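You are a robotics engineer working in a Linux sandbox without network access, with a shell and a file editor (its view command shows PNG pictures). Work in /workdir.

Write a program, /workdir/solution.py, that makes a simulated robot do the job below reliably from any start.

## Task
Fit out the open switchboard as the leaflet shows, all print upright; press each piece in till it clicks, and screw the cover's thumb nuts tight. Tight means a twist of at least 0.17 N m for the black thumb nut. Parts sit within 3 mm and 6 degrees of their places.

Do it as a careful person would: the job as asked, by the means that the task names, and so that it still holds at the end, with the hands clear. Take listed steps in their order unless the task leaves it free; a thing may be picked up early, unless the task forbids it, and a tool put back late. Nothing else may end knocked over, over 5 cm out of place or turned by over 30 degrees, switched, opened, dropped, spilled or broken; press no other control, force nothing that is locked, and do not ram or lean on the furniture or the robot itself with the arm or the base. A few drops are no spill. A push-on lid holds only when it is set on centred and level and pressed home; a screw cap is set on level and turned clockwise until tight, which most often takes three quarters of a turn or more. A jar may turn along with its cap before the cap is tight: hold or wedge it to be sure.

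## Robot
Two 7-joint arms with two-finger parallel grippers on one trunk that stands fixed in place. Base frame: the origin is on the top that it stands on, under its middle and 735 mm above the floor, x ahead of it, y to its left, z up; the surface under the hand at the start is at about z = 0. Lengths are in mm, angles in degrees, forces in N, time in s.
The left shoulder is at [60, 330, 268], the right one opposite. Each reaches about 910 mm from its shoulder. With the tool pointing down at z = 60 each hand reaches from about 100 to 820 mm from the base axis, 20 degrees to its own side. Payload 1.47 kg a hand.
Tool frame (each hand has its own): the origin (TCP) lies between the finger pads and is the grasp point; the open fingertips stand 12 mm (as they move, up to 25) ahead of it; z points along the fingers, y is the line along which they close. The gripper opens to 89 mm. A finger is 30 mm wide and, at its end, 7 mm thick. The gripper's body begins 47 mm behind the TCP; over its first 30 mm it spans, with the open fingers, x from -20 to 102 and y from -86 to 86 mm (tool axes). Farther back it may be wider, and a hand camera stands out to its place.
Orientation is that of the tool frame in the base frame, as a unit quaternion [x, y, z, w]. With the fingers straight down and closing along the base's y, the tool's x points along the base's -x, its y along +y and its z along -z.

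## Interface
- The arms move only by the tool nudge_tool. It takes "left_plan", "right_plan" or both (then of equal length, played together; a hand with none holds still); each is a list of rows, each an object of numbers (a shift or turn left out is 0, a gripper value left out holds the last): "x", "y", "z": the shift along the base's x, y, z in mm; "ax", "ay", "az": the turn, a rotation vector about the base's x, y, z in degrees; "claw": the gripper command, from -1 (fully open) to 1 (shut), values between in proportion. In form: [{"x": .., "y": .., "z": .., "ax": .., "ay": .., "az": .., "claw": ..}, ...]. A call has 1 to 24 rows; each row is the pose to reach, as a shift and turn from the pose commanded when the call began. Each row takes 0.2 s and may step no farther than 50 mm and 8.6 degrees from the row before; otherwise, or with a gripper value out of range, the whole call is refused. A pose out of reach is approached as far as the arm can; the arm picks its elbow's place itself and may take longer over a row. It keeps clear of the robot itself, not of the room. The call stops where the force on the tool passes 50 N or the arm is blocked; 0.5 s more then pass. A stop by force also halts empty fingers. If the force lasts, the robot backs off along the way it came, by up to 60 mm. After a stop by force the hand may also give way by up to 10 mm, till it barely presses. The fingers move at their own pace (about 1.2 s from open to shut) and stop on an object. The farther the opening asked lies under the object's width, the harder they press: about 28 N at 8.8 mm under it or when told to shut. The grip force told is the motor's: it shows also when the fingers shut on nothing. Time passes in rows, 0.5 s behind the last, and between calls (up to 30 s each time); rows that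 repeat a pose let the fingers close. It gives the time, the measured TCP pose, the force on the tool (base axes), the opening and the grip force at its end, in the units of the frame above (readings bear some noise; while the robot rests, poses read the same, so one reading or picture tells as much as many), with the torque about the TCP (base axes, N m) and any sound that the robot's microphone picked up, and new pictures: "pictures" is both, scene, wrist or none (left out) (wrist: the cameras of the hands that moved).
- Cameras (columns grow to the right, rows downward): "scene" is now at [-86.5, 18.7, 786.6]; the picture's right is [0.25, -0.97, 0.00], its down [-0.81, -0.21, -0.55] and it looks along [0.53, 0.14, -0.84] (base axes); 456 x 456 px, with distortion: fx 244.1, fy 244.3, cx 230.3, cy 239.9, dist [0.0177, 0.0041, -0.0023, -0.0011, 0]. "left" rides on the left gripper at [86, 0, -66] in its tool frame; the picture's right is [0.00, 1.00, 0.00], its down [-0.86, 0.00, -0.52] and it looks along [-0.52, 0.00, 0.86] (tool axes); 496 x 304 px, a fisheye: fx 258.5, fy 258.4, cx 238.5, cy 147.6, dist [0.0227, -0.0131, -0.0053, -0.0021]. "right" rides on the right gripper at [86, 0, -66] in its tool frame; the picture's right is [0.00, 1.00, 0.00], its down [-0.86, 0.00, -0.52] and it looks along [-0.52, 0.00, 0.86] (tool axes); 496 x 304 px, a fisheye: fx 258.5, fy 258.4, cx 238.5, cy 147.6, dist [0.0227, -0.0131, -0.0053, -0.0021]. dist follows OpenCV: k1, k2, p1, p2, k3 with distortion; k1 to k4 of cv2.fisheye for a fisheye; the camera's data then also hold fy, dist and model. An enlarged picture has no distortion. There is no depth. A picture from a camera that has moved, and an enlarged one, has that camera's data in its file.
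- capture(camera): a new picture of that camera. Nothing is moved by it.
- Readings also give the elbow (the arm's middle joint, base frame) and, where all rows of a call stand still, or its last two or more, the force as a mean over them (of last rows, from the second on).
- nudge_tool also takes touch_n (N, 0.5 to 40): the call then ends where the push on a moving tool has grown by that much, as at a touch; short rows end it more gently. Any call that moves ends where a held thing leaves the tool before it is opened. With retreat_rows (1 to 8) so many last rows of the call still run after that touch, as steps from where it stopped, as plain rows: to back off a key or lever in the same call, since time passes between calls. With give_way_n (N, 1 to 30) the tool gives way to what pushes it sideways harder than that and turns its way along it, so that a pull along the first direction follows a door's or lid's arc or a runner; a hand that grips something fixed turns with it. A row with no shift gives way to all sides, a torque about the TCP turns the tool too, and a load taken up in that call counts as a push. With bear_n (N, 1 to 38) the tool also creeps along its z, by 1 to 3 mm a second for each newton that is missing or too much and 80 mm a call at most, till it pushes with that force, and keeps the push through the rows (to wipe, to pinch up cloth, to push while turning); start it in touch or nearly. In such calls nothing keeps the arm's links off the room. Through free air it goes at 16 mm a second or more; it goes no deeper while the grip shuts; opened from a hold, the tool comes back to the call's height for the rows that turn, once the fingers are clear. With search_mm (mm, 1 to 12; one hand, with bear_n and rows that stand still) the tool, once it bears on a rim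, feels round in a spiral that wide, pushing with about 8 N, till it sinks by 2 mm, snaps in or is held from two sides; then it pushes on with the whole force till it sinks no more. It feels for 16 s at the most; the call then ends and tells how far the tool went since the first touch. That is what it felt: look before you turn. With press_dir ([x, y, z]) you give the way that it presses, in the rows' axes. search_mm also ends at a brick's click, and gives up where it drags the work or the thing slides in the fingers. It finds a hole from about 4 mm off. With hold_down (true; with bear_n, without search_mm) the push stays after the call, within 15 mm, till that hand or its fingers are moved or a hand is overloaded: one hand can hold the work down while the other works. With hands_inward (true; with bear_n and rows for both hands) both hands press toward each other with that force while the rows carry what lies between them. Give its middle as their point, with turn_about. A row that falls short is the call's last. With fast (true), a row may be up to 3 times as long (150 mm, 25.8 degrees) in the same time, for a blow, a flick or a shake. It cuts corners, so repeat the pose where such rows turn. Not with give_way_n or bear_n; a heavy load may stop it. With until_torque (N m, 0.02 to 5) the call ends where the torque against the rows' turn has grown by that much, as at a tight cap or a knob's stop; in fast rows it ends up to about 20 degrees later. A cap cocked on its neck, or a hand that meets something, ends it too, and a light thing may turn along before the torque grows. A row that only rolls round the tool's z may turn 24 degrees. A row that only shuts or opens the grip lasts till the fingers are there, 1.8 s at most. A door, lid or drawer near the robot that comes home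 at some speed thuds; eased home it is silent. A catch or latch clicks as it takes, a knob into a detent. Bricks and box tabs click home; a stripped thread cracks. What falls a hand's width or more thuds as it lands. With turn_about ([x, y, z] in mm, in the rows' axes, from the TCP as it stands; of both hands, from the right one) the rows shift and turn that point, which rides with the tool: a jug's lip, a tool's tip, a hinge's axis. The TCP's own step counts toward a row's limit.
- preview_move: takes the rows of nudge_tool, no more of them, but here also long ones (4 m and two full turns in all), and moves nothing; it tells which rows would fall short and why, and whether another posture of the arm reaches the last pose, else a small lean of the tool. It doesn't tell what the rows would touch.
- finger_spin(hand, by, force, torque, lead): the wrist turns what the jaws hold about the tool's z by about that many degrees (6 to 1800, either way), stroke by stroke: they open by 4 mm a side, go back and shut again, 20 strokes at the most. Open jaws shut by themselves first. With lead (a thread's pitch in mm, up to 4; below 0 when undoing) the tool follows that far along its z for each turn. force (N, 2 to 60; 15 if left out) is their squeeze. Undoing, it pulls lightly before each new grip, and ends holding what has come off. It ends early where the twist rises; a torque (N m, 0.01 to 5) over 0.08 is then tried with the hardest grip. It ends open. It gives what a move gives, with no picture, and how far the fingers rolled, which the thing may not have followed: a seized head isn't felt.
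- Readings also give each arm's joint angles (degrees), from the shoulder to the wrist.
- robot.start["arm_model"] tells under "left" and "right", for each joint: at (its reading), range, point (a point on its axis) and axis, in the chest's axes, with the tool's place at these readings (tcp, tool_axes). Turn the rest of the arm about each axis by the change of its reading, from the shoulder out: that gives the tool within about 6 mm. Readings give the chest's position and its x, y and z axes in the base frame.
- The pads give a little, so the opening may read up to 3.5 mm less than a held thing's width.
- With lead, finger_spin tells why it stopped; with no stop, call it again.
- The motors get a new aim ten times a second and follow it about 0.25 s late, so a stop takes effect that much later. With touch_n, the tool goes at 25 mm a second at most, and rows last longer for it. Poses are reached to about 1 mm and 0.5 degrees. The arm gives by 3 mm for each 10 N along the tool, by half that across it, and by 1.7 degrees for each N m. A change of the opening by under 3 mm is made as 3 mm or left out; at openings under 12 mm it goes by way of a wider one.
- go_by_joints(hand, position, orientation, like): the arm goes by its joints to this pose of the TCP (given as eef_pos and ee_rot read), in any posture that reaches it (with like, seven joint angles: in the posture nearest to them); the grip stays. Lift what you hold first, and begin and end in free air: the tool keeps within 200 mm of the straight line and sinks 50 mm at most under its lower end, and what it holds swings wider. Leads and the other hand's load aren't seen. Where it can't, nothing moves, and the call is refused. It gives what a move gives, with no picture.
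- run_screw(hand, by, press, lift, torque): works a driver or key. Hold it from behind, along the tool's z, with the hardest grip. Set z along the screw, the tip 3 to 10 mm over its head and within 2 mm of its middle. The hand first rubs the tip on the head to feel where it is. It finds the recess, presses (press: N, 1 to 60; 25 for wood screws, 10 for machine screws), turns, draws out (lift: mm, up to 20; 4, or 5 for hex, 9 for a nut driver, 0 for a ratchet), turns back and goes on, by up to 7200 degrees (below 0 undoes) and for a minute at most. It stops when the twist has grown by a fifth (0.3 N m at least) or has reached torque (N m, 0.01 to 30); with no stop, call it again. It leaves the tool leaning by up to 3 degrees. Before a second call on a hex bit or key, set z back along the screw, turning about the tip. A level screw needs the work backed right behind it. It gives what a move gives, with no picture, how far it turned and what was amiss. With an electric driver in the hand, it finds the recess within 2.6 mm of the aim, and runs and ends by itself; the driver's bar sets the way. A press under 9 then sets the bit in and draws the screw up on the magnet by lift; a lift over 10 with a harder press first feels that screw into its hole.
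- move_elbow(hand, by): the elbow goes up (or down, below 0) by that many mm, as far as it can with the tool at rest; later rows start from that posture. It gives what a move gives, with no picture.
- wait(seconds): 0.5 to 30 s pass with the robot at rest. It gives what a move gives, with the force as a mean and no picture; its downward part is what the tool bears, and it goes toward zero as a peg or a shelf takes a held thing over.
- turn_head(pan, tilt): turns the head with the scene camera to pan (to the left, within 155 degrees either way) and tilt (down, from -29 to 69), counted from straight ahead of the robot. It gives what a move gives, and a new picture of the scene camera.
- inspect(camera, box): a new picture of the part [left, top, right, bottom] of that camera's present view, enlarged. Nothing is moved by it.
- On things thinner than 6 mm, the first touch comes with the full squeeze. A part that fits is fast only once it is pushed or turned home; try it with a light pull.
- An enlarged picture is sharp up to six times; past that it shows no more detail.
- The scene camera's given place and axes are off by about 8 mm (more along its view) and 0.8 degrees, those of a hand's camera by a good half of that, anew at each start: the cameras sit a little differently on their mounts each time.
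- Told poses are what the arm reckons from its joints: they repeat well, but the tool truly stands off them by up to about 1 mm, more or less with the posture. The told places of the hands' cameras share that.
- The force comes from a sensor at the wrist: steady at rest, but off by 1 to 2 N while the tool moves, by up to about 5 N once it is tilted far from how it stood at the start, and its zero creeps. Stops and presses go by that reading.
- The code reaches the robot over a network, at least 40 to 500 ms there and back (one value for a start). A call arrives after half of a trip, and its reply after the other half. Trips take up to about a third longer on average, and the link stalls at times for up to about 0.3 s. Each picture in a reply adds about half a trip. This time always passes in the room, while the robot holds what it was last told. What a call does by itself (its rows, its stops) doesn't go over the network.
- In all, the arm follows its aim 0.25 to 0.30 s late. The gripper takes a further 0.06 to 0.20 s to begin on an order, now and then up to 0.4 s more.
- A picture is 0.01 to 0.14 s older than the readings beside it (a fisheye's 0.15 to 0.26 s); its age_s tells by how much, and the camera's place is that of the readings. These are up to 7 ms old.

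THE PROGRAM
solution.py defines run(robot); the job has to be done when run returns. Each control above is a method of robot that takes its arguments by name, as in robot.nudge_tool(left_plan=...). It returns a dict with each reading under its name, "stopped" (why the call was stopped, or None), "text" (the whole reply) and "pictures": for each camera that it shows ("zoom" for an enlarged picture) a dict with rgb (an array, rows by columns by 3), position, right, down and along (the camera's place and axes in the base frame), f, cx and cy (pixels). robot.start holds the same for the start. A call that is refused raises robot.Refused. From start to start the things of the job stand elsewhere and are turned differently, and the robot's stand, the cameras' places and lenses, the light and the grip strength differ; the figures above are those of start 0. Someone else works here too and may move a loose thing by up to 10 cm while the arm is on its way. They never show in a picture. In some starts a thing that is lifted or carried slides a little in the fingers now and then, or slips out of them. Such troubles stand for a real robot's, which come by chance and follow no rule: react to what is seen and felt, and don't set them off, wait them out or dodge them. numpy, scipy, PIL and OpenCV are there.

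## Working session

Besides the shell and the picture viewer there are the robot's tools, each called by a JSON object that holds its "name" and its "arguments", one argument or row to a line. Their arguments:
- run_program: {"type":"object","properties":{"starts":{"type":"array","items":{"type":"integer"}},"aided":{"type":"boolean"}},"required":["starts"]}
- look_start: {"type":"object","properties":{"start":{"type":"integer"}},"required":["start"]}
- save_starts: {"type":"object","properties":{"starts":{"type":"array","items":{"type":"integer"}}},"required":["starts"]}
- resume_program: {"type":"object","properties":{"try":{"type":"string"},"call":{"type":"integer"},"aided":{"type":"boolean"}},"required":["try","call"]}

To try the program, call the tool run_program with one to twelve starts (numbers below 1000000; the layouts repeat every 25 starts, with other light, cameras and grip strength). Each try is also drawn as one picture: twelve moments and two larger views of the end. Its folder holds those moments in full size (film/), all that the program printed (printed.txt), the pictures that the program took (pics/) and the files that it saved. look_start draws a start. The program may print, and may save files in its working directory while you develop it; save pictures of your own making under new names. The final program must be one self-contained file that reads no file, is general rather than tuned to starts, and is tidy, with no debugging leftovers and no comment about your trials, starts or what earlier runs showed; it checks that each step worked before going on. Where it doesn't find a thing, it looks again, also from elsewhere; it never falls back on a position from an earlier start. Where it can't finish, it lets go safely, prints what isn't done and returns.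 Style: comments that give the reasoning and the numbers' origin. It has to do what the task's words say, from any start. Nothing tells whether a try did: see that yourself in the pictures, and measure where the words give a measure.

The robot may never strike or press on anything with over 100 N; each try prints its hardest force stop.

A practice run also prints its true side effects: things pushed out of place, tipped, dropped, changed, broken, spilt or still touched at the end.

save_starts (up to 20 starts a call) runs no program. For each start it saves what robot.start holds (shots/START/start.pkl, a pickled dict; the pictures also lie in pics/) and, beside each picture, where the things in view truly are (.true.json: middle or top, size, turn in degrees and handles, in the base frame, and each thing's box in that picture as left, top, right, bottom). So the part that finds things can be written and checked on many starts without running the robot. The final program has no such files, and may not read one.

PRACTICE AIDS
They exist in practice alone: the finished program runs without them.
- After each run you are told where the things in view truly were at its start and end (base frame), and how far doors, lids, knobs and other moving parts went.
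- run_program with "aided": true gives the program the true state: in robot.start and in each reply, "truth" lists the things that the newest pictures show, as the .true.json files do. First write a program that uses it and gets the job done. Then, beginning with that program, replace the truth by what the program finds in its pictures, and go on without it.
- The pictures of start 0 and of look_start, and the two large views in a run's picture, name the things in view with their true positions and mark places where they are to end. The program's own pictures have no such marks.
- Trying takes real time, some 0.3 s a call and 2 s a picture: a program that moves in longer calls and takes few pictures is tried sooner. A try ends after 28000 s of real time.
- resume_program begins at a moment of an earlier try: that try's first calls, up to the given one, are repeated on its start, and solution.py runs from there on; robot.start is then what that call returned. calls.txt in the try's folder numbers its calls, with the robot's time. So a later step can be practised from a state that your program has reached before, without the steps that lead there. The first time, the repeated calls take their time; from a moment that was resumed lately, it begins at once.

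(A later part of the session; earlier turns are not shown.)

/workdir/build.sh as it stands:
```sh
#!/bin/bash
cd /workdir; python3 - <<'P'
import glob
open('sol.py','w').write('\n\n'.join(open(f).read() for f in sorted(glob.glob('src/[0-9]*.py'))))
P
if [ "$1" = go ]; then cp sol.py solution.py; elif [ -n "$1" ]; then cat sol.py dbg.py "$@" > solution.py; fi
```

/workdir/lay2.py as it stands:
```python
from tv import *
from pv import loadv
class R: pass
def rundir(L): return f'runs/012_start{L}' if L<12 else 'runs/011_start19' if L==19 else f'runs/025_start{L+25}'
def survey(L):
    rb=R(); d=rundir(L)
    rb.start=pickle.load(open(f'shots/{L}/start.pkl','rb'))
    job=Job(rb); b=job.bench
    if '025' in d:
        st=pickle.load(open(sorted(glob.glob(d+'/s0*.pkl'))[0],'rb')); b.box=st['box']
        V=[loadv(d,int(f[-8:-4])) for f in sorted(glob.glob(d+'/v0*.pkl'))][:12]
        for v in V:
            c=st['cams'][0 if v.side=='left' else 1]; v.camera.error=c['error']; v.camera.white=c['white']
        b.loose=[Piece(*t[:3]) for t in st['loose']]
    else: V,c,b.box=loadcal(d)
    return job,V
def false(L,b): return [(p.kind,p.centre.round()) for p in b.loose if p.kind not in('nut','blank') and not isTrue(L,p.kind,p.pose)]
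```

```bash
cd /workdir && cat src/9_job.py; cat dbg.py x1.py sh.sh
```

```text
# ---------------------------------------------------------------------------------------------
# The work.
# ---------------------------------------------------------------------------------------------
TOUCH = 8  # the readings wander by 2 N while the tool moves
# How loose a piece's pose is in the tool frame: the pads centre it and square it to their faces.
STEADY, SLID = (2, .5, 2, 1, 1.5, 1), (4, .5, 4, 1, 5, 1)
BOX_LOOSE = 1.5, 1.5, .4, .05, .05, .2  # how the box seems to shift with the arm's posture
TIGHT = .26  # N m: half as much again as the task asks for
MOVES = 30  # for one piece; a plain one takes three
# How high above its seat a piece is lined up, just clear of what guides it in; and how far to
# the free side it comes down till then, past its neighbour.
ENTRY = {"bar": (10, 0), "plate": (39, 0), "switch": (10, 3), "base": (10, 3), "breaker": (10, 3),
         "cartridge": (38, 0), "cover": (23, 0), "nut": (14, 0), "blank": (14, 1)}


class Job:
    def __init__(self, robot):
        self.rig = Rig(robot)
        self.bench = Bench(self.rig)
        self.planner = Planner(self.bench)
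        self.surveys = self.misfits = 0  # for the piece in turn
        self.stumbled = False  # whether the last try to set a piece down ended too high

    def work(self):
        """Fits the pieces in the leaflet's order, and stops at one that can't be fitted."""
        for step in STEPS:
            self.planner.failed.clear()
            self.surveys = self.misfits = 0
            for _ in range(MOVES):
                if step in self.bench.fitted or self.surveys > 3:
                    break
                try:
                    self.advance(step)
                except Trouble as trouble:
                    print(f"At the {step[0]}: {trouble}.")
            if step not in self.bench.fitted:
                return

    def advance(self, step):
        """One move towards fitting a piece; which one depends only on how things stand now."""
        bench, planner, (left, right) = self.bench, self.planner, self.rig.arms
        for arm in self.rig.arms:
            self.withdraw(arm)
        pieces = [piece for piece in bench.loose if piece.kind == step[0]]
        if left.piece and left.hold.turn is not None:
            self.insert(step)
        elif right.piece and right.piece.kind == step[0] and (meeting := planner.handover(right.piece, right.hold, 1)):
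            self.hand_over(*meeting)
        elif left.piece or right.piece:
            self.put_down(left if left.piece else right)
        elif self.rig.doubts:
            bench.look_around(self.rig.doubts.pop())
        elif not pieces:
            self.surveys += 1
            bench.survey(self.surveys - 1)
        else:
            strays = list(bench.in_the_way(step[0]))
            move = best_of(planner.to_carry(piece) for piece in strays if piece not in pieces) \
                or planner.next_move([piece for piece in strays if piece in pieces] or pieces)
            if move.piece in pieces and move.piece.lead < SURE and not move.piece.examined:
                bench.make_sure(move.piece)
            elif isinstance(move, Drag):
                self.drag(*move)
            else:
                self.pick(move)

    def withdraw(self, arm):
        """Out from among things: a full hand goes straight up, an empty one back along its fingers."""
        if not arm.reaching:
            return
        arm.reaching = False
        if arm.piece:
            arm.move(raised(*arm.load) @ arm.pose, pace=25)
        else:
            if arm.reading("grasp_force") > 5:
                arm.stand(opening=arm.reading("opening") + 9)
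            arm.glide(hover(arm.pose))

    def sight(self, arm, view, widely=True):
        """Measures how the piece sits in the fingers.  It may have slid down or swung round the
        line between the pads, so fits are begun from such poses too.  One view tells depth
        poorly, so they count only where they are clearly better."""
        (solid, expected), tool = arm.load, arm.pose
        pads = put(tool, Z * (fingertip(arm.hold.width) - 8))
        fits = [fit([view], solid, expected, loose=STEADY, axes=tool, reaches=(3, 2, 1.5))]
        for swing, slide in itertools.product((0, -12, 12, -24, 24), (0, 8)) if widely else ():
            start = frame(-Z * slide) @ turned(expected, pads, tool[:3, 1] * swing)
            fits.append(fit([view], solid, start, loose=SLID, axes=tool))
        merits = [edges + colour_share([view], solid, pose, []) / 2 - .1 * (k > 0) for k, (pose, edges) in enumerate(fits)]
        pose, edges = fits[np.argmax(merits)]
        if edges > .4:
            arm.hold = arm.hold._replace(pose=inv(pose) @ tool)

    def reach_in(self, arm, *goals):
        arm.reaching = True
        self.rig.doubts.append(goals[-1][:3, 3])
        arm.move(*goals, touch_n=TOUCH)

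    def grip(self, arm, piece, hold):
        arrived = arm.pose
        arm.stand(opening=0)
        if not max(hold.width - 4, 1) < arm.reading("opening") < hold.width + 2:
            raise Trouble(f"the fingers stopped at {arm.reading('opening')} mm on the {piece.kind}")
        self.rig.doubts.pop()
        if hold.turn is not None:  # from here on the piece is counted the way round it is fitted
            piece.pose = piece.pose @ hold.turn
            hold = hold._replace(pose=inv(hold.turn) @ hold.pose, turn=np.eye(4))
        # The hand stops up to a millimetre off its aim, and the pads centre the piece only in y.
        miss = put(inv(approach(piece, hold)), arrived[:3, 3]) * [1, 0, 1]
        hold = hold._replace(pose=hold.pose @ frame(miss), roll=0)
        arm.piece, arm.hold, arm.taken = piece, hold, hold.pose

    def let_go(self, arm):
        arm.piece, arm.reaching = None, True
        arm.stand(opening=arm.hold.width + 9)
        self.withdraw(arm)

    def pick(self, grasp):
        """Takes the piece, unless a look from above shows that things have changed."""
        _, arm, piece, hold, opening = grasp
        planned = approach(piece, hold)
        self.planner.failed.append(planned)
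        arm.travel(hover(planned))
        arm.stand(opening=opening)
        self.bench.check([arm.look(piece.centre)], piece)
        tool = approach(piece, hold)
        if self.rig.doubts or norm(tool[:3, 3] - planned[:3, 3]) > 6 or norm(turn_between(tool, planned)) > 8:
            return
        self.reach_in(arm, hover(tool), tool)
        self.grip(arm, piece, hold)
        self.bench.loose.remove(piece)
        self.planner.failed.pop()

    def drag(self, arm, piece, tool, shift):
        """The pads hold better than the top does, so a light push takes the piece along."""
        arm.travel(hover(tool))
        arm.stand(opening=2)
        self.bench.check([arm.look(piece.centre)], piece)
        if self.rig.doubts:
            return
        arm.reaching = True
        self.rig.doubts.append(piece.centre)
        arm.glide(frame(-Z * 3) @ tool, touch_n=3)
        if abs(arm.pose - tool)[2, 3] > 5:
            raise Trouble(f"the fingers have missed the top of the {piece.kind}")
        arm.glide(frame(shift) @ arm.pose, pace=3, bear_n=4)
        piece.pose = frame(shift) @ piece.pose

    def hand_over(self, take, pose):
        left, right = self.rig.arms
        piece = right.piece
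        right.travel(pose @ right.hold.pose)
        left.travel(backed(pose @ take.pose, 90), meeting=True)
        left.stand(opening=take.width + 12)
        self.sight(right, left.look(put(pose, piece.solid.centre), 70))
        piece.pose = right.load[1]
        # The left hand takes a shorter bite if the right one has come nearer.
        take = take._replace(pose=backed(take.pose, np.clip(3 - hands_apart(right.hold, take), 0, 4)))
        tool = piece.pose @ take.pose
        if hands_apart(right.hold, take) < 1 or norm(turn_between(tool, left.pose)) > 15:
            raise Trouble(f"the {piece.kind} has slid in the fingers")
        self.reach_in(left, backed(tool, 60), tool)
        self.grip(left, piece, take)
        left.reaching = False
        self.let_go(right)

    def put_down(self, arm):
        """Lowers the piece on a free spot till it touches.  An early touch means that it has slid
        or that something is in the way; twice running, it is the former."""
        piece = arm.piece
        self.sight(arm, arm.look(arm.pose[:3, 3], 130))
        pose = self.planner.free_place(arm)
        tool = pose @ arm.hold.pose
        self.planner.failed.append(tool)
        arm.travel(raised(piece.solid, pose) @ tool)
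        arm.reaching = True
        arm.glide(frame(-Z * 3) @ tool, touch_n=4)
        early = (arm.pose - tool)[2, 3]
        if early > 8:
            self.rig.doubts.append(tool[:3, 3])
            self.stumbled = not self.stumbled
            if self.stumbled:
                raise Trouble(f"the {piece.kind} touches {early:.0f} mm above the top")
        self.stumbled = False
        self.planner.failed.pop()
        piece.pose = frame((arm.pose - tool)[:3, 3] * [1, 1, 0]) @ pose
        self.bench.loose.append(piece)
        self.let_go(arm)

    def aim(self, seat, box, widely):
        """The tool pose that seats the piece, and the box's pose, from a view that shows both: so
        the errors of arm and camera largely cancel."""
        arm, bench = self.rig.left, self.bench
        view = arm.look(put(seat, Z * 40), 130)
        self.sight(arm, view, widely)
        self.check_hold()
        box, _ = fit([view], board(*bench.fitted), box, [arm.load], BOX_LOOSE, reaches=(2.5, 1.5))
        return box @ inv(bench.box) @ seat @ arm.hold.pose, box

    def check_hold(self):
        """A little sliding is made up for; after more, the piece is set down and taken afresh."""
        arm = self.rig.left
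        slid = inv(arm.taken) @ arm.hold.pose
        if norm(put(slid, Z * 20) - Z * 20) > 6 or norm(turn_between(np.eye(4), slid)) > 9 or self.misfits > 3:
            arm.hold, self.misfits = arm.hold._replace(turn=None), 0
            raise Trouble(f"the {arm.piece.kind} sits badly in the fingers")

    def insert(self, step):
        arm, bench, kind = self.rig.left, self.bench, step[0]
        piece, seat = arm.piece, bench.seat(kind)
        self.misfits += 1
        if kind == "cover":
            self.sight(arm, arm.look(arm.load[1][:3, 3], 150))
        self.check_hold()
        for pose in self.planner.route(kind, arm.load[1]):
            arm.travel(pose @ arm.hold.pose)
        tool, box = self.aim(seat, bench.box, widely=True)
        height, side = ENTRY[kind.split()[-1]]
        above, entry, aside = raised(piece.solid, seat), frame(Z * height), frame(seat[:3, 0] * side)
        arm.reaching = True
        # Short moves end up to 1.5 mm off and long ones 0.5, so the last look is from a little higher.
        arm.move(above @ aside @ tool, frame(Z * 12) @ entry @ aside @ tool, touch_n=TOUCH)
        tool, box = self.aim(seat, box, widely=False)
        clicks = self.rig.clicks
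        arm.glide(frame(Z * 6) @ entry @ aside @ tool, entry @ tool, frame(-Z * 2) @ tool, touch_n=5)
        proven = self.screw(tool) if kind == "nut" else self.press(tool, clicks)
        self.let_go(arm)
        if not proven and not self.is_home(kind, box):
            self.rig.doubts.append(seat[:3, 3])
            raise Trouble(f"the {kind} isn't seen in its seat")
        bench.fitted.append(step)

    def press(self, tool, clicks):
        """Feels the piece into its seat, presses harder by steps till it clicks, and tells if it
        did.  The hand gives way sideways, or the seat's guides would load it with some 15 N."""
        arm = self.rig.left
        kind = arm.piece.kind
        guided = 17 if kind == "cartridge" else 4  # its pocket grips it for 20 mm, with some 8 N
        for width in (2, 4):
            if self.rig.clicks == clicks and guided < (arm.pose - tool)[2, 3] < ENTRY[kind.split()[-1]][0] + 2:
                arm.stand(12, bear_n=8, search_mm=width)
        if self.rig.clicks == clicks and (arm.pose - tool)[2, 3] > guided:
            raise Trouble(f"the {kind} has met something on its way in")
        latches = kind not in ("cover", "entry plate")
        for force in (10, 20, 30, 36) if latches else (10,):
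            if self.rig.clicks == clicks:
                arm.stand(8, bear_n=force, give_way_n=2)
        arm.stand(8, bear_n=1, give_way_n=1)
        if latches and self.rig.clicks == clicks:
            # The click may have gone unheard.  If not, a pull stronger than any friction brings
            # the piece out, and it may be the wrong way round: it is set down and looked at again.
            here = arm.pose
            if not arm.glide(frame(Z * 10) @ here, touch_n=15, pace=2)["stopped"]:
                arm.hold, arm.piece.lead, arm.piece.examined = arm.hold._replace(turn=None), 0, False
                raise Trouble(f"the {kind} didn't click")
            arm.glide(here, touch_n=5)
        return self.rig.clicks > clicks

    def screw(self, tool):
        """Turns the nut till it is tight, and tells if that took the six turns of its whole way
        down the M6 stud.  A call makes two and a half."""
        arm, rolled = self.rig.left, 0
        if (arm.pose - tool)[2, 3] > 9:  # on the stud's tip it is 10.4 above its seat, and drops on by 4
            arm.stand(12, bear_n=5, search_mm=3)
        if not 3 < (arm.pose - tool)[2, 3] < 9:
            raise Trouble("the nut has missed its stud")
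        arm.stand(5, bear_n=3, give_way_n=2)
        arm.piece = None
        # The fingers follow the nut only a little: with their tips under 65 mm they would meet
        # the main switch's corner as they open.
        upper = frame(Z * (67.5 + fingertip(25) - tool[2, 3])) @ tool
        for _ in range(6):
            reply = self.rig.call("finger_spin", hand="left", by=1080, force=20, torque=TIGHT, lead=.25)
            rolled += reply["fingers rolled"]
            if "twist" in (reply["stopped"] or ""):
                return rolled > 5.5 * 360
            if abs(arm.reading("opening") - 36) > 4:
                arm.stand(opening=36)
            if norm((arm.pose - upper)[:3, 3]) > 1.5:
                arm.glide(frame((upper - arm.pose)[:3, 3]) @ arm.pose, touch_n=TOUCH)
        self.rig.doubts.append(tool[:3, 3])
        raise Trouble("the nut doesn't get tight")

    def is_home(self, kind, box):
        """Whether a picture shows the piece in its seat.  Its guides fix it sideways, so one view
        tells its height."""
        solid, seat, others = SHAPES[kind], inv(self.bench.box) @ self.bench.seat(kind), board(*self.bench.fitted)
        view = self.rig.left.look(put(box @ seat, solid.centre), 130)
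        box, _ = fit([view], others, box, [(solid, box @ seat)], BOX_LOOSE, reaches=(2.5, 1.5))
        pose, edges = fit([view], solid, box @ seat, [(others, box)], (.4, .4, 3, .5, .5, .5))
        return edges > .5 and (pose - box @ seat)[2, 3] < 3

    def finish(self):
        """Sets down whatever is still held, if need be right where it is, and takes the hands clear."""
        for last_resort, arm in itertools.product((False, False, True), self.rig.arms):
            try:
                self.withdraw(arm)
                if arm.piece and last_resort:
                    arm.glide(frame(-Z * lowest(*arm.load)) @ arm.pose, touch_n=4)
                    self.let_go(arm)
                elif arm.piece:
                    self.put_down(arm)
            except Trouble as trouble:
                print(f"While clearing up: {trouble}.")


def run(robot):
    job = Job(robot)
    job.work()
    job.finish()
    left = [kind for kind, at in STEPS if (kind, at) not in job.bench.fitted]
    print("Not fitted: " + ", ".join(left) + "." if left else "The switchboard is complete.")


# ================= development hooks (not part of the final program) =================
import pickle, time, os, sys, traceback
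np.set_printoptions(precision=1, suppress=True, linewidth=220)
class Dev:
    n = 0; views = 0; t0 = time.time(); quiet = troubles = 0; box = None
def say(*a):
    with open('log.txt', 'a') as f: _print(f'[{Dev.n}]', *a, file=f)
class Tap:
    def __init__(s, robot): s.r = robot; s.start = robot.start; s.Refused = robot.Refused
    def __getattr__(s, name):
        if name.startswith('_'): raise AttributeError(name)
        def call(**k):
            try: r = getattr(s.r, name)(**k)
            except s.r.Refused as e: say(name, 'REFUSED', e); raise
            Dev.n += 1
            if name == 'inspect': return r
            h = k.get('hand') or ('left' if 'left_plan' in k else 'right')
            opt = {a: b for a, b in k.items() if a not in ('left_plan', 'right_plan', 'hand', 'position', 'orientation', 'like')}
            rows = k.get(h + '_plan')
            if rows and 'claw' in rows[0]: opt['open'] = round((1 - rows[0]['claw']) * 44.5, 1)
            extra = {a: b for a, b in r.items() if not a.startswith(('left', 'right', 'chest', 'head', 'time_s', 'text', 'pictures', 'stopped', 'truth'))}
            p = np.array(r[h + '_eef_pos'])
            say(f"  t{r['time_s']:.0f}", name[:6], h[0], opt or '', p, '' if Dev.box is None else put(inv(Dev.box), p), 'F', r[h + '_ft_force'], 'o', r[h + '_opening'], 'g', r[h + '_grasp_force'], (r['stopped'] or '').replace('the force on the tool changed by as much as was asked; the commanded pose now lies on the row\'s line, as far along as the tool got', 'TOUCH'), extra or '')
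            return r
        return call
    def __reduce__(s): return (type(None), ())
_look = Arm.look
def look(self, *a, **k):
    v = _look(self, *a, **k); v.name = f'{Dev.n:04d}'
    pickle.dump(dict(jpg=cv2.imencode('.png', v.rgb)[1], told=v.told, f=v.f, centre=v.centre, side=self.side, error=self.camera.error, white=self.camera.white,
                     hands=[(float(a.reading('opening')), a.pose) for a in self.rig.arms]), open(f'v{v.name}.pkl', 'wb'))
    return v
Arm.look = look
_glide = Arm.glide
def glide(self, *goals, **k):
    r = _glide(self, *goals, **k)
    if k.get('touch_n'): say('      miss', self.pose[:3, 3] - goals[-1][:3, 3], turn_between(goals[-1], self.pose))
    return r
Arm.glide = glide
_fit = fit
def fit(views, solid, pose, *a, **k):
    out, share = _fit(views, solid, pose, *a, **k)
    caller = sys._getframe(1).f_code.co_name
    if caller not in ('calibrate', 'settle', 'identify', '<listcomp>', '<genexpr>', 'sight', 'find_fallen'):
        name = next((n for n, s in SHAPES.items() if s is solid), 'box'); d = inv(pose) @ out
        say('   fit', caller, name, f'{share:.2f}', 'shift', put(d, solid.centre) - solid.centre, 'turn', turn_between(np.eye(4), d))
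        pickle.dump((name, out), open(f'f{views[-1].name}_{name[:3]}.pkl', 'wb'))
    return out, share
_settle = settle
def settle(views, solid, pose, others):
    out, share = _settle(views, solid, pose, others)
    if sys._getframe(1).f_code.co_name == 'check' and (share < .6 or norm(out - pose) > 3):
        name = next(n for n, s in SHAPES.items() if s is solid)
        say('   check', name, f'{share:.2f} col {colour_share(views, solid, out, others):.2f}', put(out, solid.centre) - put(pose, solid.centre), turn_between(pose, out))
    return out, share
def _wrap(cls, name, before=None, after=None):
    f = getattr(cls, name)
    def g(self, *a, **k):
        if before: before(self, *a, **k)
        t = time.process_time(); r = f(self, *a, **k)
        if after: after(self, r, time.process_time() - t, *a, **k)
        return r
    setattr(cls, name, g)
def _pieces(b, r, t, *a, **k):
    Dev.box = b.box
    say(f'search {t:.0f}s missing', b.missing(), '; '.join(f'{p.kind} {p.centre.round()} {np.array(upmost(p.pose)).astype(int)} {p.lead:.2f}' for p in b.loose))
_wrap(Bench, 'search', after=_pieces)
_wrap(Bench, 'find_box', after=lambda b, r, t, *a: say('box', b.box[:3, 3], turn_between(np.eye(4), b.box), [(x.camera.error[:3, 3], turn_between(np.eye(4), x.camera.error) * 10) for x in b.rig.arms]))
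_wrap(Bench, 'make_sure', after=lambda b, r, t, p: say('sure', p.kind, f'{p.lead:.2f}'))
_wrap(Job, 'pick', before=lambda j, g: say('PICK', g.piece.kind, g.arm.side, g.piece.centre, f'score {g.score:.2f} merit {g.hold.merit:.2f} w', g.hold.width, 'o', g.opening, 'z', (g.piece.pose @ g.hold.pose)[:3, 2] * 10))
_wrap(Job, 'hand_over', before=lambda j, *a: say('HANDOVER'))
_wrap(Job, 'put_down', before=lambda j, a: say('PUTDOWN'))
_wrap(Bench, 'look_around', before=lambda b, p: say('LOOKAROUND', p))
_wrap(Bench, 'survey', before=lambda b, n: say('SURVEY'))
_wrap(Job, 'drag', before=lambda j, a, p, t, s: say('DRAG', p.kind, p.centre, s))
_ff = find_fallen
def find_fallen(slices, kind, known):
    t = time.process_time(); p, e = _ff(slices, kind, known); say('FALLEN', kind, f'{e:.2f}', p and (p.centre, p.pose[2, :3] * 10), f'{time.process_time() - t:.0f}s'); return p, e
_wrap(Job, 'insert', before=lambda j, *a, **k: say('INSERT', j.rig.left.piece.kind, f'real {time.time() - Dev.t0:.0f} cpu {time.process_time():.0f}'))
_wrap(Job, 'advance', before=lambda j, s: keep(j))
def _sighted(j, r, t, arm, view, *a):
    d = inv(arm.taken) @ arm.hold.pose; S, pose = arm.load
    say('   sight', arm.piece.kind, f'{_fit([view], S, pose, loose=[.01] * 6, reaches=(1.5,))[1]:.2f} col {colour_share([view], S, pose, []):.2f} tool on piece', put(d, Z * 20) - Z * 20, turn_between(np.eye(4), d))
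    pickle.dump((arm.piece.kind, pose), open(f'f{view.name}_hand.pkl', 'wb'))
_wrap(Job, 'sight', after=_sighted)
def keep(job):
    b = job.bench; P = lambda p: p and (p.kind, p.pose, p.lead, p.examined)
    if b.top is None: return
    st = job.rig.robot.start
    if not os.path.exists('start.pkl'): pickle.dump({k: v for k, v in st.items() if k in ('arm_model', 'chest position', 'chest axes', 'pictures')}, open('start.pkl', 'wb'))
    state = dict(n=Dev.n, box=b.box, fitted=b.fitted, loose=[P(p) for p in b.loose], doubts=job.rig.doubts, failed=job.planner.failed,
                 cams=[vars(a.camera) for a in job.rig.arms], held=[(P(a.piece), a.hold and tuple(a.hold), a.taken, a.reaching) for a in job.rig.arms], top=np.packbits(b.top), strange=b.strange.astype(np.float16), rough=np.uint8(b.rough*255),
                 last={k: v for k, v in job.rig.last.items() if k not in ('pictures', 'arm_model')})
    pickle.dump(state, open(f's{Dev.n:04d}.pkl', 'wb'))
def restore(robot, path, offline=False):
    state = pickle.load(open(path, 'rb')); last = state['last'] if offline else robot.start
    robot.start = pickle.load(open(os.path.dirname(path) + '/start.pkl', 'rb')); job = Job(robot); job.rig.last = last; b = job.bench
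    def P(t):
        if t: p = Piece(*t[:3]); p.examined = t[3]; return p
    Dev.n = state['n']; Dev.box = b.box = state['box']; b.fitted = state['fitted']; b.loose = [P(t) for t in state['loose']]; job.rig.doubts = state['doubts']
    for a, c, (p, h, t, r) in zip(job.rig.arms, state['cams'], state['held']):
        vars(a.camera).update(c); a.piece = P(p); a.hold = h and Hold(*h); a.taken = t; a.reaching = r
    b.slices = Slices([], BENCH_MIDDLE, BENCH_RADIUS); n = b.slices.count
    b.top = np.unpackbits(state['top'])[:n * n].reshape(n, n) > 0; b.strange = state['strange'].astype(float); b.rough = state.get('rough', b.top * 0) / 255
    return job
_print = print
def print(*a, **k):
    if a and str(a[0]).startswith('At the'): say('TROUBLE', *a); Dev.troubles += 1
    else: _print(*a, **k)
def run(robot):
    robot = Tap(robot)
    job = Job(robot)
    try: job.work(); job.finish()
    except Exception: say(traceback.format_exc()); print('CRASH')
    print('fitted', len(job.bench.fitted), 'troubles', Dev.troubles, f'real {time.time() - Dev.t0:.0f}')
#!/bin/bash
# short log: sh.sh RUNDIR from to
f=$1/log.txt; [ -f $f ] || f=$1/printed.txt
sed -e 's/{"left joints allow[^]]*\]}\?//; s/{"right joints allow[^]]*\]}\?//; s/stopped in row [0-9]* ([a-z]* hand)://; s/; the commanded pose is now the measured one//; s/the left tool went since the first touch/went/; s/nudge_ //; s/{.stops so far[^}]*}//; s/{.touch_n.: \([0-9]*\)}/T\1/; s/it sank and bears again, or is held from two sides/SANK/;s/the twist at the wrist rose to the torque asked for/TW/' $f | awk -v a=${2:-0} -v b=${3:-99999} '{ if (match($0,/^\[[0-9]+\]/)) n=substr($0,2,RLENGTH-2)+0; if (n>=a && n<=b) print }' | sed -e 's/  */ /g' | cut -c1-${4:-200}
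```

```bash
cd /workdir && cat t6b.py && ./build.sh x1.py && python3 -W error -c "import solution" && timeout 500 python3 t6b.py 12 13 2>&1 | tail -30
```

```text
from lay2 import *
for s in map(int,sys.argv[1:]):
    job,V=survey(s); b=job.bench; b.loose=[]
    t=time.time();h=b.search(Slices(V,BENCH_MIDDLE,BENCH_RADIUS),(.65,.55,.45))
    print(s,f'{time.time()-t:.0f}s missing',b.missing(),'hunch',h,'false',false(s,b),flush=True)
    pickle.dump([(p.kind,p.pose) for p in b.loose],open(f'v/found{s}.pkl','wb'))
12 17s missing [] hunch [] false []
13 15s missing [] hunch [] false []
```

{"name": "run_program", "arguments": {
  "starts": [20,34,12,13]
}}

```text
start 20: the program ran to its end; ended at 1372 s after 521 calls; force stops 0; side effects: none; picture: runs/027_start20/film.png
truly, at the start (base frame, mm): grey front cover middle [739.0, 564.0, 11.0], turned -44.0 degrees; cable entry plate middle [441.0, 363.0, 21.0], turned 37.0 degrees; red main switch middle [359.0, -73.0, 18.0], turned 179.0 degrees; black leakage switch middle [274.0, 54.0, 18.0], turned 0.0 degrees; surge protector base middle [133.0, 91.0, 18.0], turned 62.0 degrees; orange surge cartridge middle [184.0, 220.0, 7.0], turned -133.0 degrees; orange surge cartridge middle [551.0, 133.0, 7.0], turned -158.0 degrees; green circuit breaker middle [419.0, 31.0, 38.0], turned 40.0 degrees; green circuit breaker middle [310.0, 209.0, 38.0], turned 45.0 degrees; blue circuit breaker middle [475.0, 56.0, 38.0], turned 14.0 degrees; yellow circuit breaker middle [347.0, 109.0, 38.0], turned 39.0 degrees; blue circuit breaker middle [387.0, 136.0, 38.0], turned 53.0 degrees; yellow circuit breaker middle [384.0, 199.0, 38.0], turned 47.0 degrees; blue neutral bar middle [586.0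, 228.0, 5.0], turned 65.0 degrees; green earth bar middle [698.0, 230.0, 5.0], turned -9.0 degrees; black thumb nut middle [637.0, 278.0, 9.0], turned -69.0 degrees
truly, at the end (base frame, mm): grey front cover middle [509.0, 368.0, 64.0], turned 45.0 degrees; cable entry plate middle [444.0, 432.0, 35.0], turned -135.0 degrees; red main switch middle [432.0, 291.0, 45.0], turned 45.0 degrees; black leakage switch middle [458.0, 316.0, 45.0], turned 45.0 degrees; surge protector base middle [483.0, 342.0, 35.0], turned 45.0 degrees; orange surge cartridge middle [489.0, 348.0, 56.0], turned 45.0 degrees; orange surge cartridge middle [477.0, 336.0, 56.0], turned -135.0 degrees; green circuit breaker middle [503.0, 361.0, 45.0], turned 45.0 degrees; green circuit breaker middle [515.0, 374.0, 45.0], turned 45.0 degrees; blue circuit breaker middle [528.0, 387.0, 45.0], turned 45.0 degrees; yellow circuit breaker middle [567.0, 426.0, 45.0], turned 45.0 degrees; blue circuit breaker middle [554.0, 413.0, 45.0], turned 45.0 degrees; yellow circuit breaker middle [541.0, 400.0, 45.0], turned 45.0 degrees; blue neutral bar middle [404.0, 353.0, 37.0], turned 45.0 degrees; green earth bar middle [524.0, 473.0, 37.0], turned 45.0 degrees; black thumb nut middle [374.0, 296.0, 65.0], turned 28.0 degrees
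fitted 19 troubles 2 real 2160

start 34: the program ran to its end; ended at 1317 s after 524 calls; force stops 0; side effects: none; picture: runs/027_start34/film.png
truly, at the start (base frame, mm): grey front cover middle [750.0, 587.0, 11.0], turned 133.0 degrees; cable entry plate middle [827.0, 361.0, 17.0], turned -133.0 degrees; red main switch middle [349.0, 49.0, 38.0], turned 50.0 degrees; black leakage switch middle [307.0, -84.0, 18.0], turned -176.0 degrees; surge protector base middle [271.0, 132.0, 18.0], turned 146.0 degrees; orange surge cartridge middle [514.0, 152.0, 7.0], turned -33.0 degrees; orange surge cartridge middle [221.0, 227.0, 7.0], turned 23.0 degrees; green circuit breaker middle [450.0, 53.0, 38.0], turned 43.0 degrees; green circuit breaker middle [311.0, 206.0, 38.0], turned 42.0 degrees; blue circuit breaker middle [476.0, 84.0, 38.0], turned 47.0 degrees; yellow circuit breaker middle [381.0, 138.0, 38.0], turned 49.0 degrees; blue circuit breaker middle [420.0, 183.0, 38.0], turned 52.0 degrees; yellow circuit breaker middle [330.0, 295.0, 38.0], turned 37.0 degrees; blue neutral bar middle [559.0, 107.0, 5.0], turned 63.0 degrees; green earth bar middle [622.0, 267.0, 5.0], turned 38.0 degrees; black thumb nut middle [662.0, 322.0, 9.0], turned 74.0 degrees
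truly, at the end (base frame, mm): grey front cover middle [509.0, 368.0, 64.0], turned 45.0 degrees; cable entry plate middle [444.0, 432.0, 35.0], turned 45.0 degrees; red main switch middle [432.0, 291.0, 45.0], turned 45.0 degrees; black leakage switch middle [458.0, 316.0, 45.0], turned 45.0 degrees; surge protector base middle [483.0, 342.0, 35.0], turned 46.0 degrees; orange surge cartridge middle [489.0, 348.0, 56.0], turned -134.0 degrees; orange surge cartridge middle [477.0, 336.0, 56.0], turned 45.0 degrees; green circuit breaker middle [503.0, 361.0, 45.0], turned 45.0 degrees; green circuit breaker middle [515.0, 374.0, 45.0], turned 44.0 degrees; blue circuit breaker middle [528.0, 387.0, 45.0], turned 44.0 degrees; yellow circuit breaker middle [541.0, 400.0, 45.0], turned 45.0 degrees; blue circuit breaker middle [554.0, 413.0, 45.0], turned 45.0 degrees; yellow circuit breaker middle [567.0, 426.0, 45.0], turned 45.0 degrees; blue neutral bar middle [404.0, 353.0, 37.0], turned 45.0 degrees; green earth bar middle [524.0, 473.0, 37.0], turned 45.0 degrees; black thumb nut middle [580.0, 503.0, 65.0], turned 138.0 degrees
fitted 19 troubles 2 real 2055

start 12: the program ran to its end; ended at 1457 s after 521 calls; force stops 0; side effects: none; picture: runs/027_start12/film.png
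truly, at the start (base frame, mm): grey front cover middle [739.0, 618.0, 11.0], turned 135.0 degrees; cable entry plate middle [583.0, 394.0, 21.0], turned -157.0 degrees; red main switch middle [437.0, -46.0, 18.0], turned -131.0 degrees; black leakage switch middle [295.0, 58.0, 18.0], turned 34.0 degrees; surge protector base middle [290.0, 321.0, 18.0], turned 140.0 degrees; orange surge cartridge middle [194.0, 296.0, 7.0], turned 108.0 degrees; orange surge cartridge middle [352.0, -17.0, 7.0], turned -146.0 degrees; green circuit breaker middle [461.0, 49.0, 38.0], turned 41.0 degrees; green circuit breaker middle [284.0, 173.0, 38.0], turned 46.0 degrees; blue circuit breaker middle [496.0, 74.0, 38.0], turned 48.0 degrees; yellow circuit breaker middle [387.0, 117.0, 38.0], turned 37.0 degrees; blue circuit breaker middle [414.0, 159.0, 38.0], turned 45.0 degrees; yellow circuit breaker middle [321.0, 207.0, 38.0], turned 50.0 degrees; blue neutral bar middle [637.0, 126.0, 5.0], turned 33.0 degrees; green earth bar middle [567.0, 162.0, 5.0], turned -127.0 degrees; black thumb nut middle [693.0, 256.0, 9.0], turned -98.0 degrees
truly, at the end (base frame, mm): grey front cover middle [508.0, 367.0, 64.0], turned 45.0 degrees; cable entry plate middle [444.0, 432.0, 35.0], turned -135.0 degrees; red main switch middle [432.0, 291.0, 45.0], turned 45.0 degrees; black leakage switch middle [458.0, 316.0, 45.0], turned 45.0 degrees; surge protector base middle [483.0, 342.0, 35.0], turned 45.0 degrees; orange surge cartridge middle [477.0, 336.0, 56.0], turned -135.0 degrees; orange surge cartridge middle [489.0, 348.0, 56.0], turned -134.0 degrees; green circuit breaker middle [503.0, 361.0, 45.0], turned 45.0 degrees; green circuit breaker middle [515.0,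 374.0, 45.0], turned 45.0 degrees; blue circuit breaker middle [528.0, 387.0, 45.0], turned 45.0 degrees; yellow circuit breaker middle [541.0, 400.0, 45.0], turned 45.0 degrees; blue circuit breaker middle [554.0, 413.0, 45.0], turned 45.0 degrees; yellow circuit breaker middle [567.0, 426.0, 45.0], turned 45.0 degrees; blue neutral bar middle [404.0, 353.0, 37.0], turned 45.0 degrees; green earth bar middle [524.0, 473.0, 37.0], turned 45.0 degrees; black thumb nut middle [374.0, 296.0, 65.0], turned -41.0 degrees
fitted 19 troubles 2 real 2271

start 13: the program ran to its end; ended at 1604 s after 581 calls; force stops 0; side effects: none; picture: runs/027_start13/film.png
truly, at the start (base frame, mm): grey front cover middle [787.0, 547.0, 11.0], turned 135.0 degrees; cable entry plate middle [706.0, 399.0, 17.0], turned 76.0 degrees; red main switch middle [345.0, 69.0, 38.0], turned 23.0 degrees; black leakage switch middle [317.0, 6.0, 38.0], turned 45.0 degrees; surge protector base middle [160.0, 193.0, 18.0], turned -46.0 degrees; orange surge cartridge middle [447.0, -27.0, 7.0], turned -41.0 degrees; orange surge cartridge middle [359.0, -124.0, 7.0], turned -104.0 degrees; green circuit breaker middle [465.0, 41.0, 38.0], turned 49.0 degrees; green circuit breaker middle [266.0, 239.0, 38.0], turned 39.0 degrees; blue circuit breaker middle [503.0, 86.0, 38.0], turned 18.0 degrees; yellow circuit breaker middle [384.0, 130.0, 38.0], turned 49.0 degrees; blue circuit breaker middle [414.0, 159.0, 38.0], turned 45.0 degrees; yellow circuit breaker middle [312.0, 292.0, 38.0], turned 19.0 degrees; blue neutral bar middle [555.0, 138.0, 5.0], turned -92.0 degrees; green earth bar middle [359.0, 389.0, 5.0], turned -153.0 degrees; black thumb nut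 middle [668.0, 269.0, 9.0], turned 3.0 degrees
truly, at the end (base frame, mm): grey front cover middle [509.0, 367.0, 64.0], turned 45.0 degrees; cable entry plate middle [444.0, 432.0, 35.0], turned 45.0 degrees; red main switch middle [432.0, 291.0, 45.0], turned 45.0 degrees; black leakage switch middle [458.0, 316.0, 45.0], turned 45.0 degrees; surge protector base middle [483.0, 342.0, 35.0], turned 45.0 degrees; orange surge cartridge middle [489.0, 348.0, 56.0], turned 45.0 degrees; orange surge cartridge middle [477.0, 336.0, 56.0], turned 45.0 degrees; green circuit breaker middle [503.0, 361.0, 45.0], turned 45.0 degrees; green circuit breaker middle [515.0, 374.0, 45.0], turned 45.0 degrees; blue circuit breaker middle [528.0, 387.0, 45.0], turned 45.0 degrees; yellow circuit breaker middle [541.0, 400.0, 45.0], turned 44.0 degrees; blue circuit breaker middle [554.0, 413.0, 45.0], turned 44.0 degrees; yellow circuit breaker middle [567.0, 426.0, 45.0], turned 45.0 degrees; blue neutral bar middle [404.0, 353.0, 37.0], turned 45.0 degrees; green earth bar middle [524.0, 473.0, 37.0], turned 45.0 degrees; black thumb nut middle [374.0, 296.0, 65.0], turned -42.0 degrees
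fitted 19 troubles 5 real 2509
```

```bash
cd /workdir; for s in 20 34 12 13; do echo "== $s snaps $(grep -c snap runs/027_start$s/log.txt)"; ./sh.sh runs/027_start$s 0 9999 190 | grep -E "TROUBLE|LOOKAR|FALLEN|DRAG|PUTDOWN|sure|is_home|SURVEY|thud"; done; ls runs/027_start20 | grep -v pkl; ls runs/027_start20/film
```

```text
== 20 snaps 15
[0] SURVEY
[47] PUTDOWN
[57] sure blue bar 0.15
[63] TROUBLE At the blue bar: the fingers stopped at 0.0 mm on the blue bar.
[65] LOOKAROUND [587.4 228.4 27. ]
[80] sure blue bar 0.05
[109] sure green bar 0.11
[116] PUTDOWN
[164] fit is_home box 0.61 shift [-0.4 -0.1 -0.2] turn [ 0. 0. -0.]
[164] fit is_home entry plate 0.71 shift [ 0.1 0.3 -1.4] turn [-0.3 -0.1 -0.1]
[239] sure cartridge 0.26
[268] sure cartridge 0.24
[409] fit is_home box 0.60 shift [-0.3 -0.3 0.8] turn [-0. 0. -0.1]
[409] fit is_home cover 0.71 shift [ 0.4 0.5 -0.7] turn [-0.3 0.3 0. ]
[448] sure blank 0.12
[475] sure blank 0.11
[494] TROUBLE At the blank: the blank sits badly in the fingers.
[494] PUTDOWN
== 34 snaps 15
[0] SURVEY
[45] sure blue bar 0.11
[71] sure green bar 0.16
[77] TROUBLE At the green bar: the fingers stopped at 0.0 mm on the green bar.
[79] LOOKAROUND [622.5 265.9 27. ]
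[94] sure green bar 0.13
[101] PUTDOWN
[139] PUTDOWN
[160] fit is_home box 0.68 shift [ 0.3 -0.3 0.3] turn [ 0. -0. -0.1]
[160] fit is_home entry plate 0.85 shift [-0.1 -0. -0.4] turn [ 0.1 -0.3 -0. ]
[178] sure leakage switch 2.16
[231] sure cartridge 0.21
[260] sure cartridge 0.25
[374] PUTDOWN
[414] fit is_home box 0.69 shift [ 0.1 -0. 0.4] turn [-0. 0. 0.1]
[414] fit is_home cover 0.73 shift [-0.1 -0.4 -1.1] turn [ 0.3 -0.1 0.5]
[454] sure blank 0.12
[472] TROUBLE At the blank: the blank sits badly in the fingers.
[472] PUTDOWN
[496] sure blank 0.11
== 12 snaps 15
[0] SURVEY
[46] sure blue bar 0.18
[53] PUTDOWN
[86] sure green bar 0.30
[128] fit is_home box 0.68 shift [-0.1 0. -0.4] turn [0. 0. 0.1]
[128] fit is_home entry plate 0.79 shift [-0. 0.5 -0.6] turn [-0.2 -0.2 0.3]
[205] sure cartridge 0.29
[211] TROUBLE At the cartridge: the cartridge has left the fingers.
[212] LOOKAROUND [352.8 -15.8 107. ]
[225] sure cartridge 0.26
[254] sure cartridge 0.29
[305] TROUBLE At the green breaker: the green breaker sits badly in the fingers.
[305] PUTDOWN
[408] fit is_home box 0.67 shift [-0.5 -0.1 0.7] turn [-0. -0. 0.3]
[408] fit is_home cover 0.68 shift [-0.1 0.2 -1.8] turn [-0.2 0. -0.6]
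[454] sure blank 0.09
[482] sure blank 0.10
[488] PUTDOWN
== 13 snaps 15
[0] SURVEY
[43] sure blue bar 0.26
[70] sure green bar 0.22
[76] PUTDOWN
[89] TROUBLE At the green bar: the green bar has left the fingers.
[90] LOOKAROUND [265.7 145.4 105.1]
[104] sure green bar 0.20
[146] fit is_home box 0.68 shift [-0.2 -0.1 -0.7] turn [ 0. 0. -0.1]
[146] fit is_home entry plate 0.82 shift [-0. 0.4 -0.4] turn [-0.6 -0.2 0.1]
[206] sure cartridge 0.31
[211] TROUBLE At the cartridge: the fingers stopped at 0.0 mm on the cartridge.
[213] LOOKAROUND [ 360.5 -122.7 24.8]
[229] sure cartridge 0.31
[257] sure cartridge 0.21
[305] PUTDOWN
[381] TROUBLE At the yellow breaker: the yellow breaker has left the fingers.
[382] LOOKAROUND [313.7 292.4 137.5]
[437] fit is_home box 0.69 shift [-0.4 0.7 0.6] turn [-0. 0. 0.3]
[437] fit is_home cover 0.72 shift [-0.2 -0.1 -0.8] turn [-0.1 0. -0.4]
[477] sure blank 0.10
[504] sure blank 0.14
[509] TROUBLE At the blank: the fingers stopped at 0.0 mm on the blank.
[511] LOOKAROUND [584.9 237.3 33.2]
[524] sure blank 0.13
[529] TROUBLE At the blank: the fingers stopped at 0.0 mm on the blank.
[531] LOOKAROUND [608. 243.5 33.2]
[544] sure blank 0.12
[550] PUTDOWN
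calls.txt
film
film.png
log.txt
pics
printed.txt
solution.py
00_0s.png
01_35s.png
02_102s.png
03_145s.png
04_211s.png
05_298s.png
06_413s.png
07_575s.png
08_797s.png
09_998s.png
10_1181s.png
11_1372s.png
```

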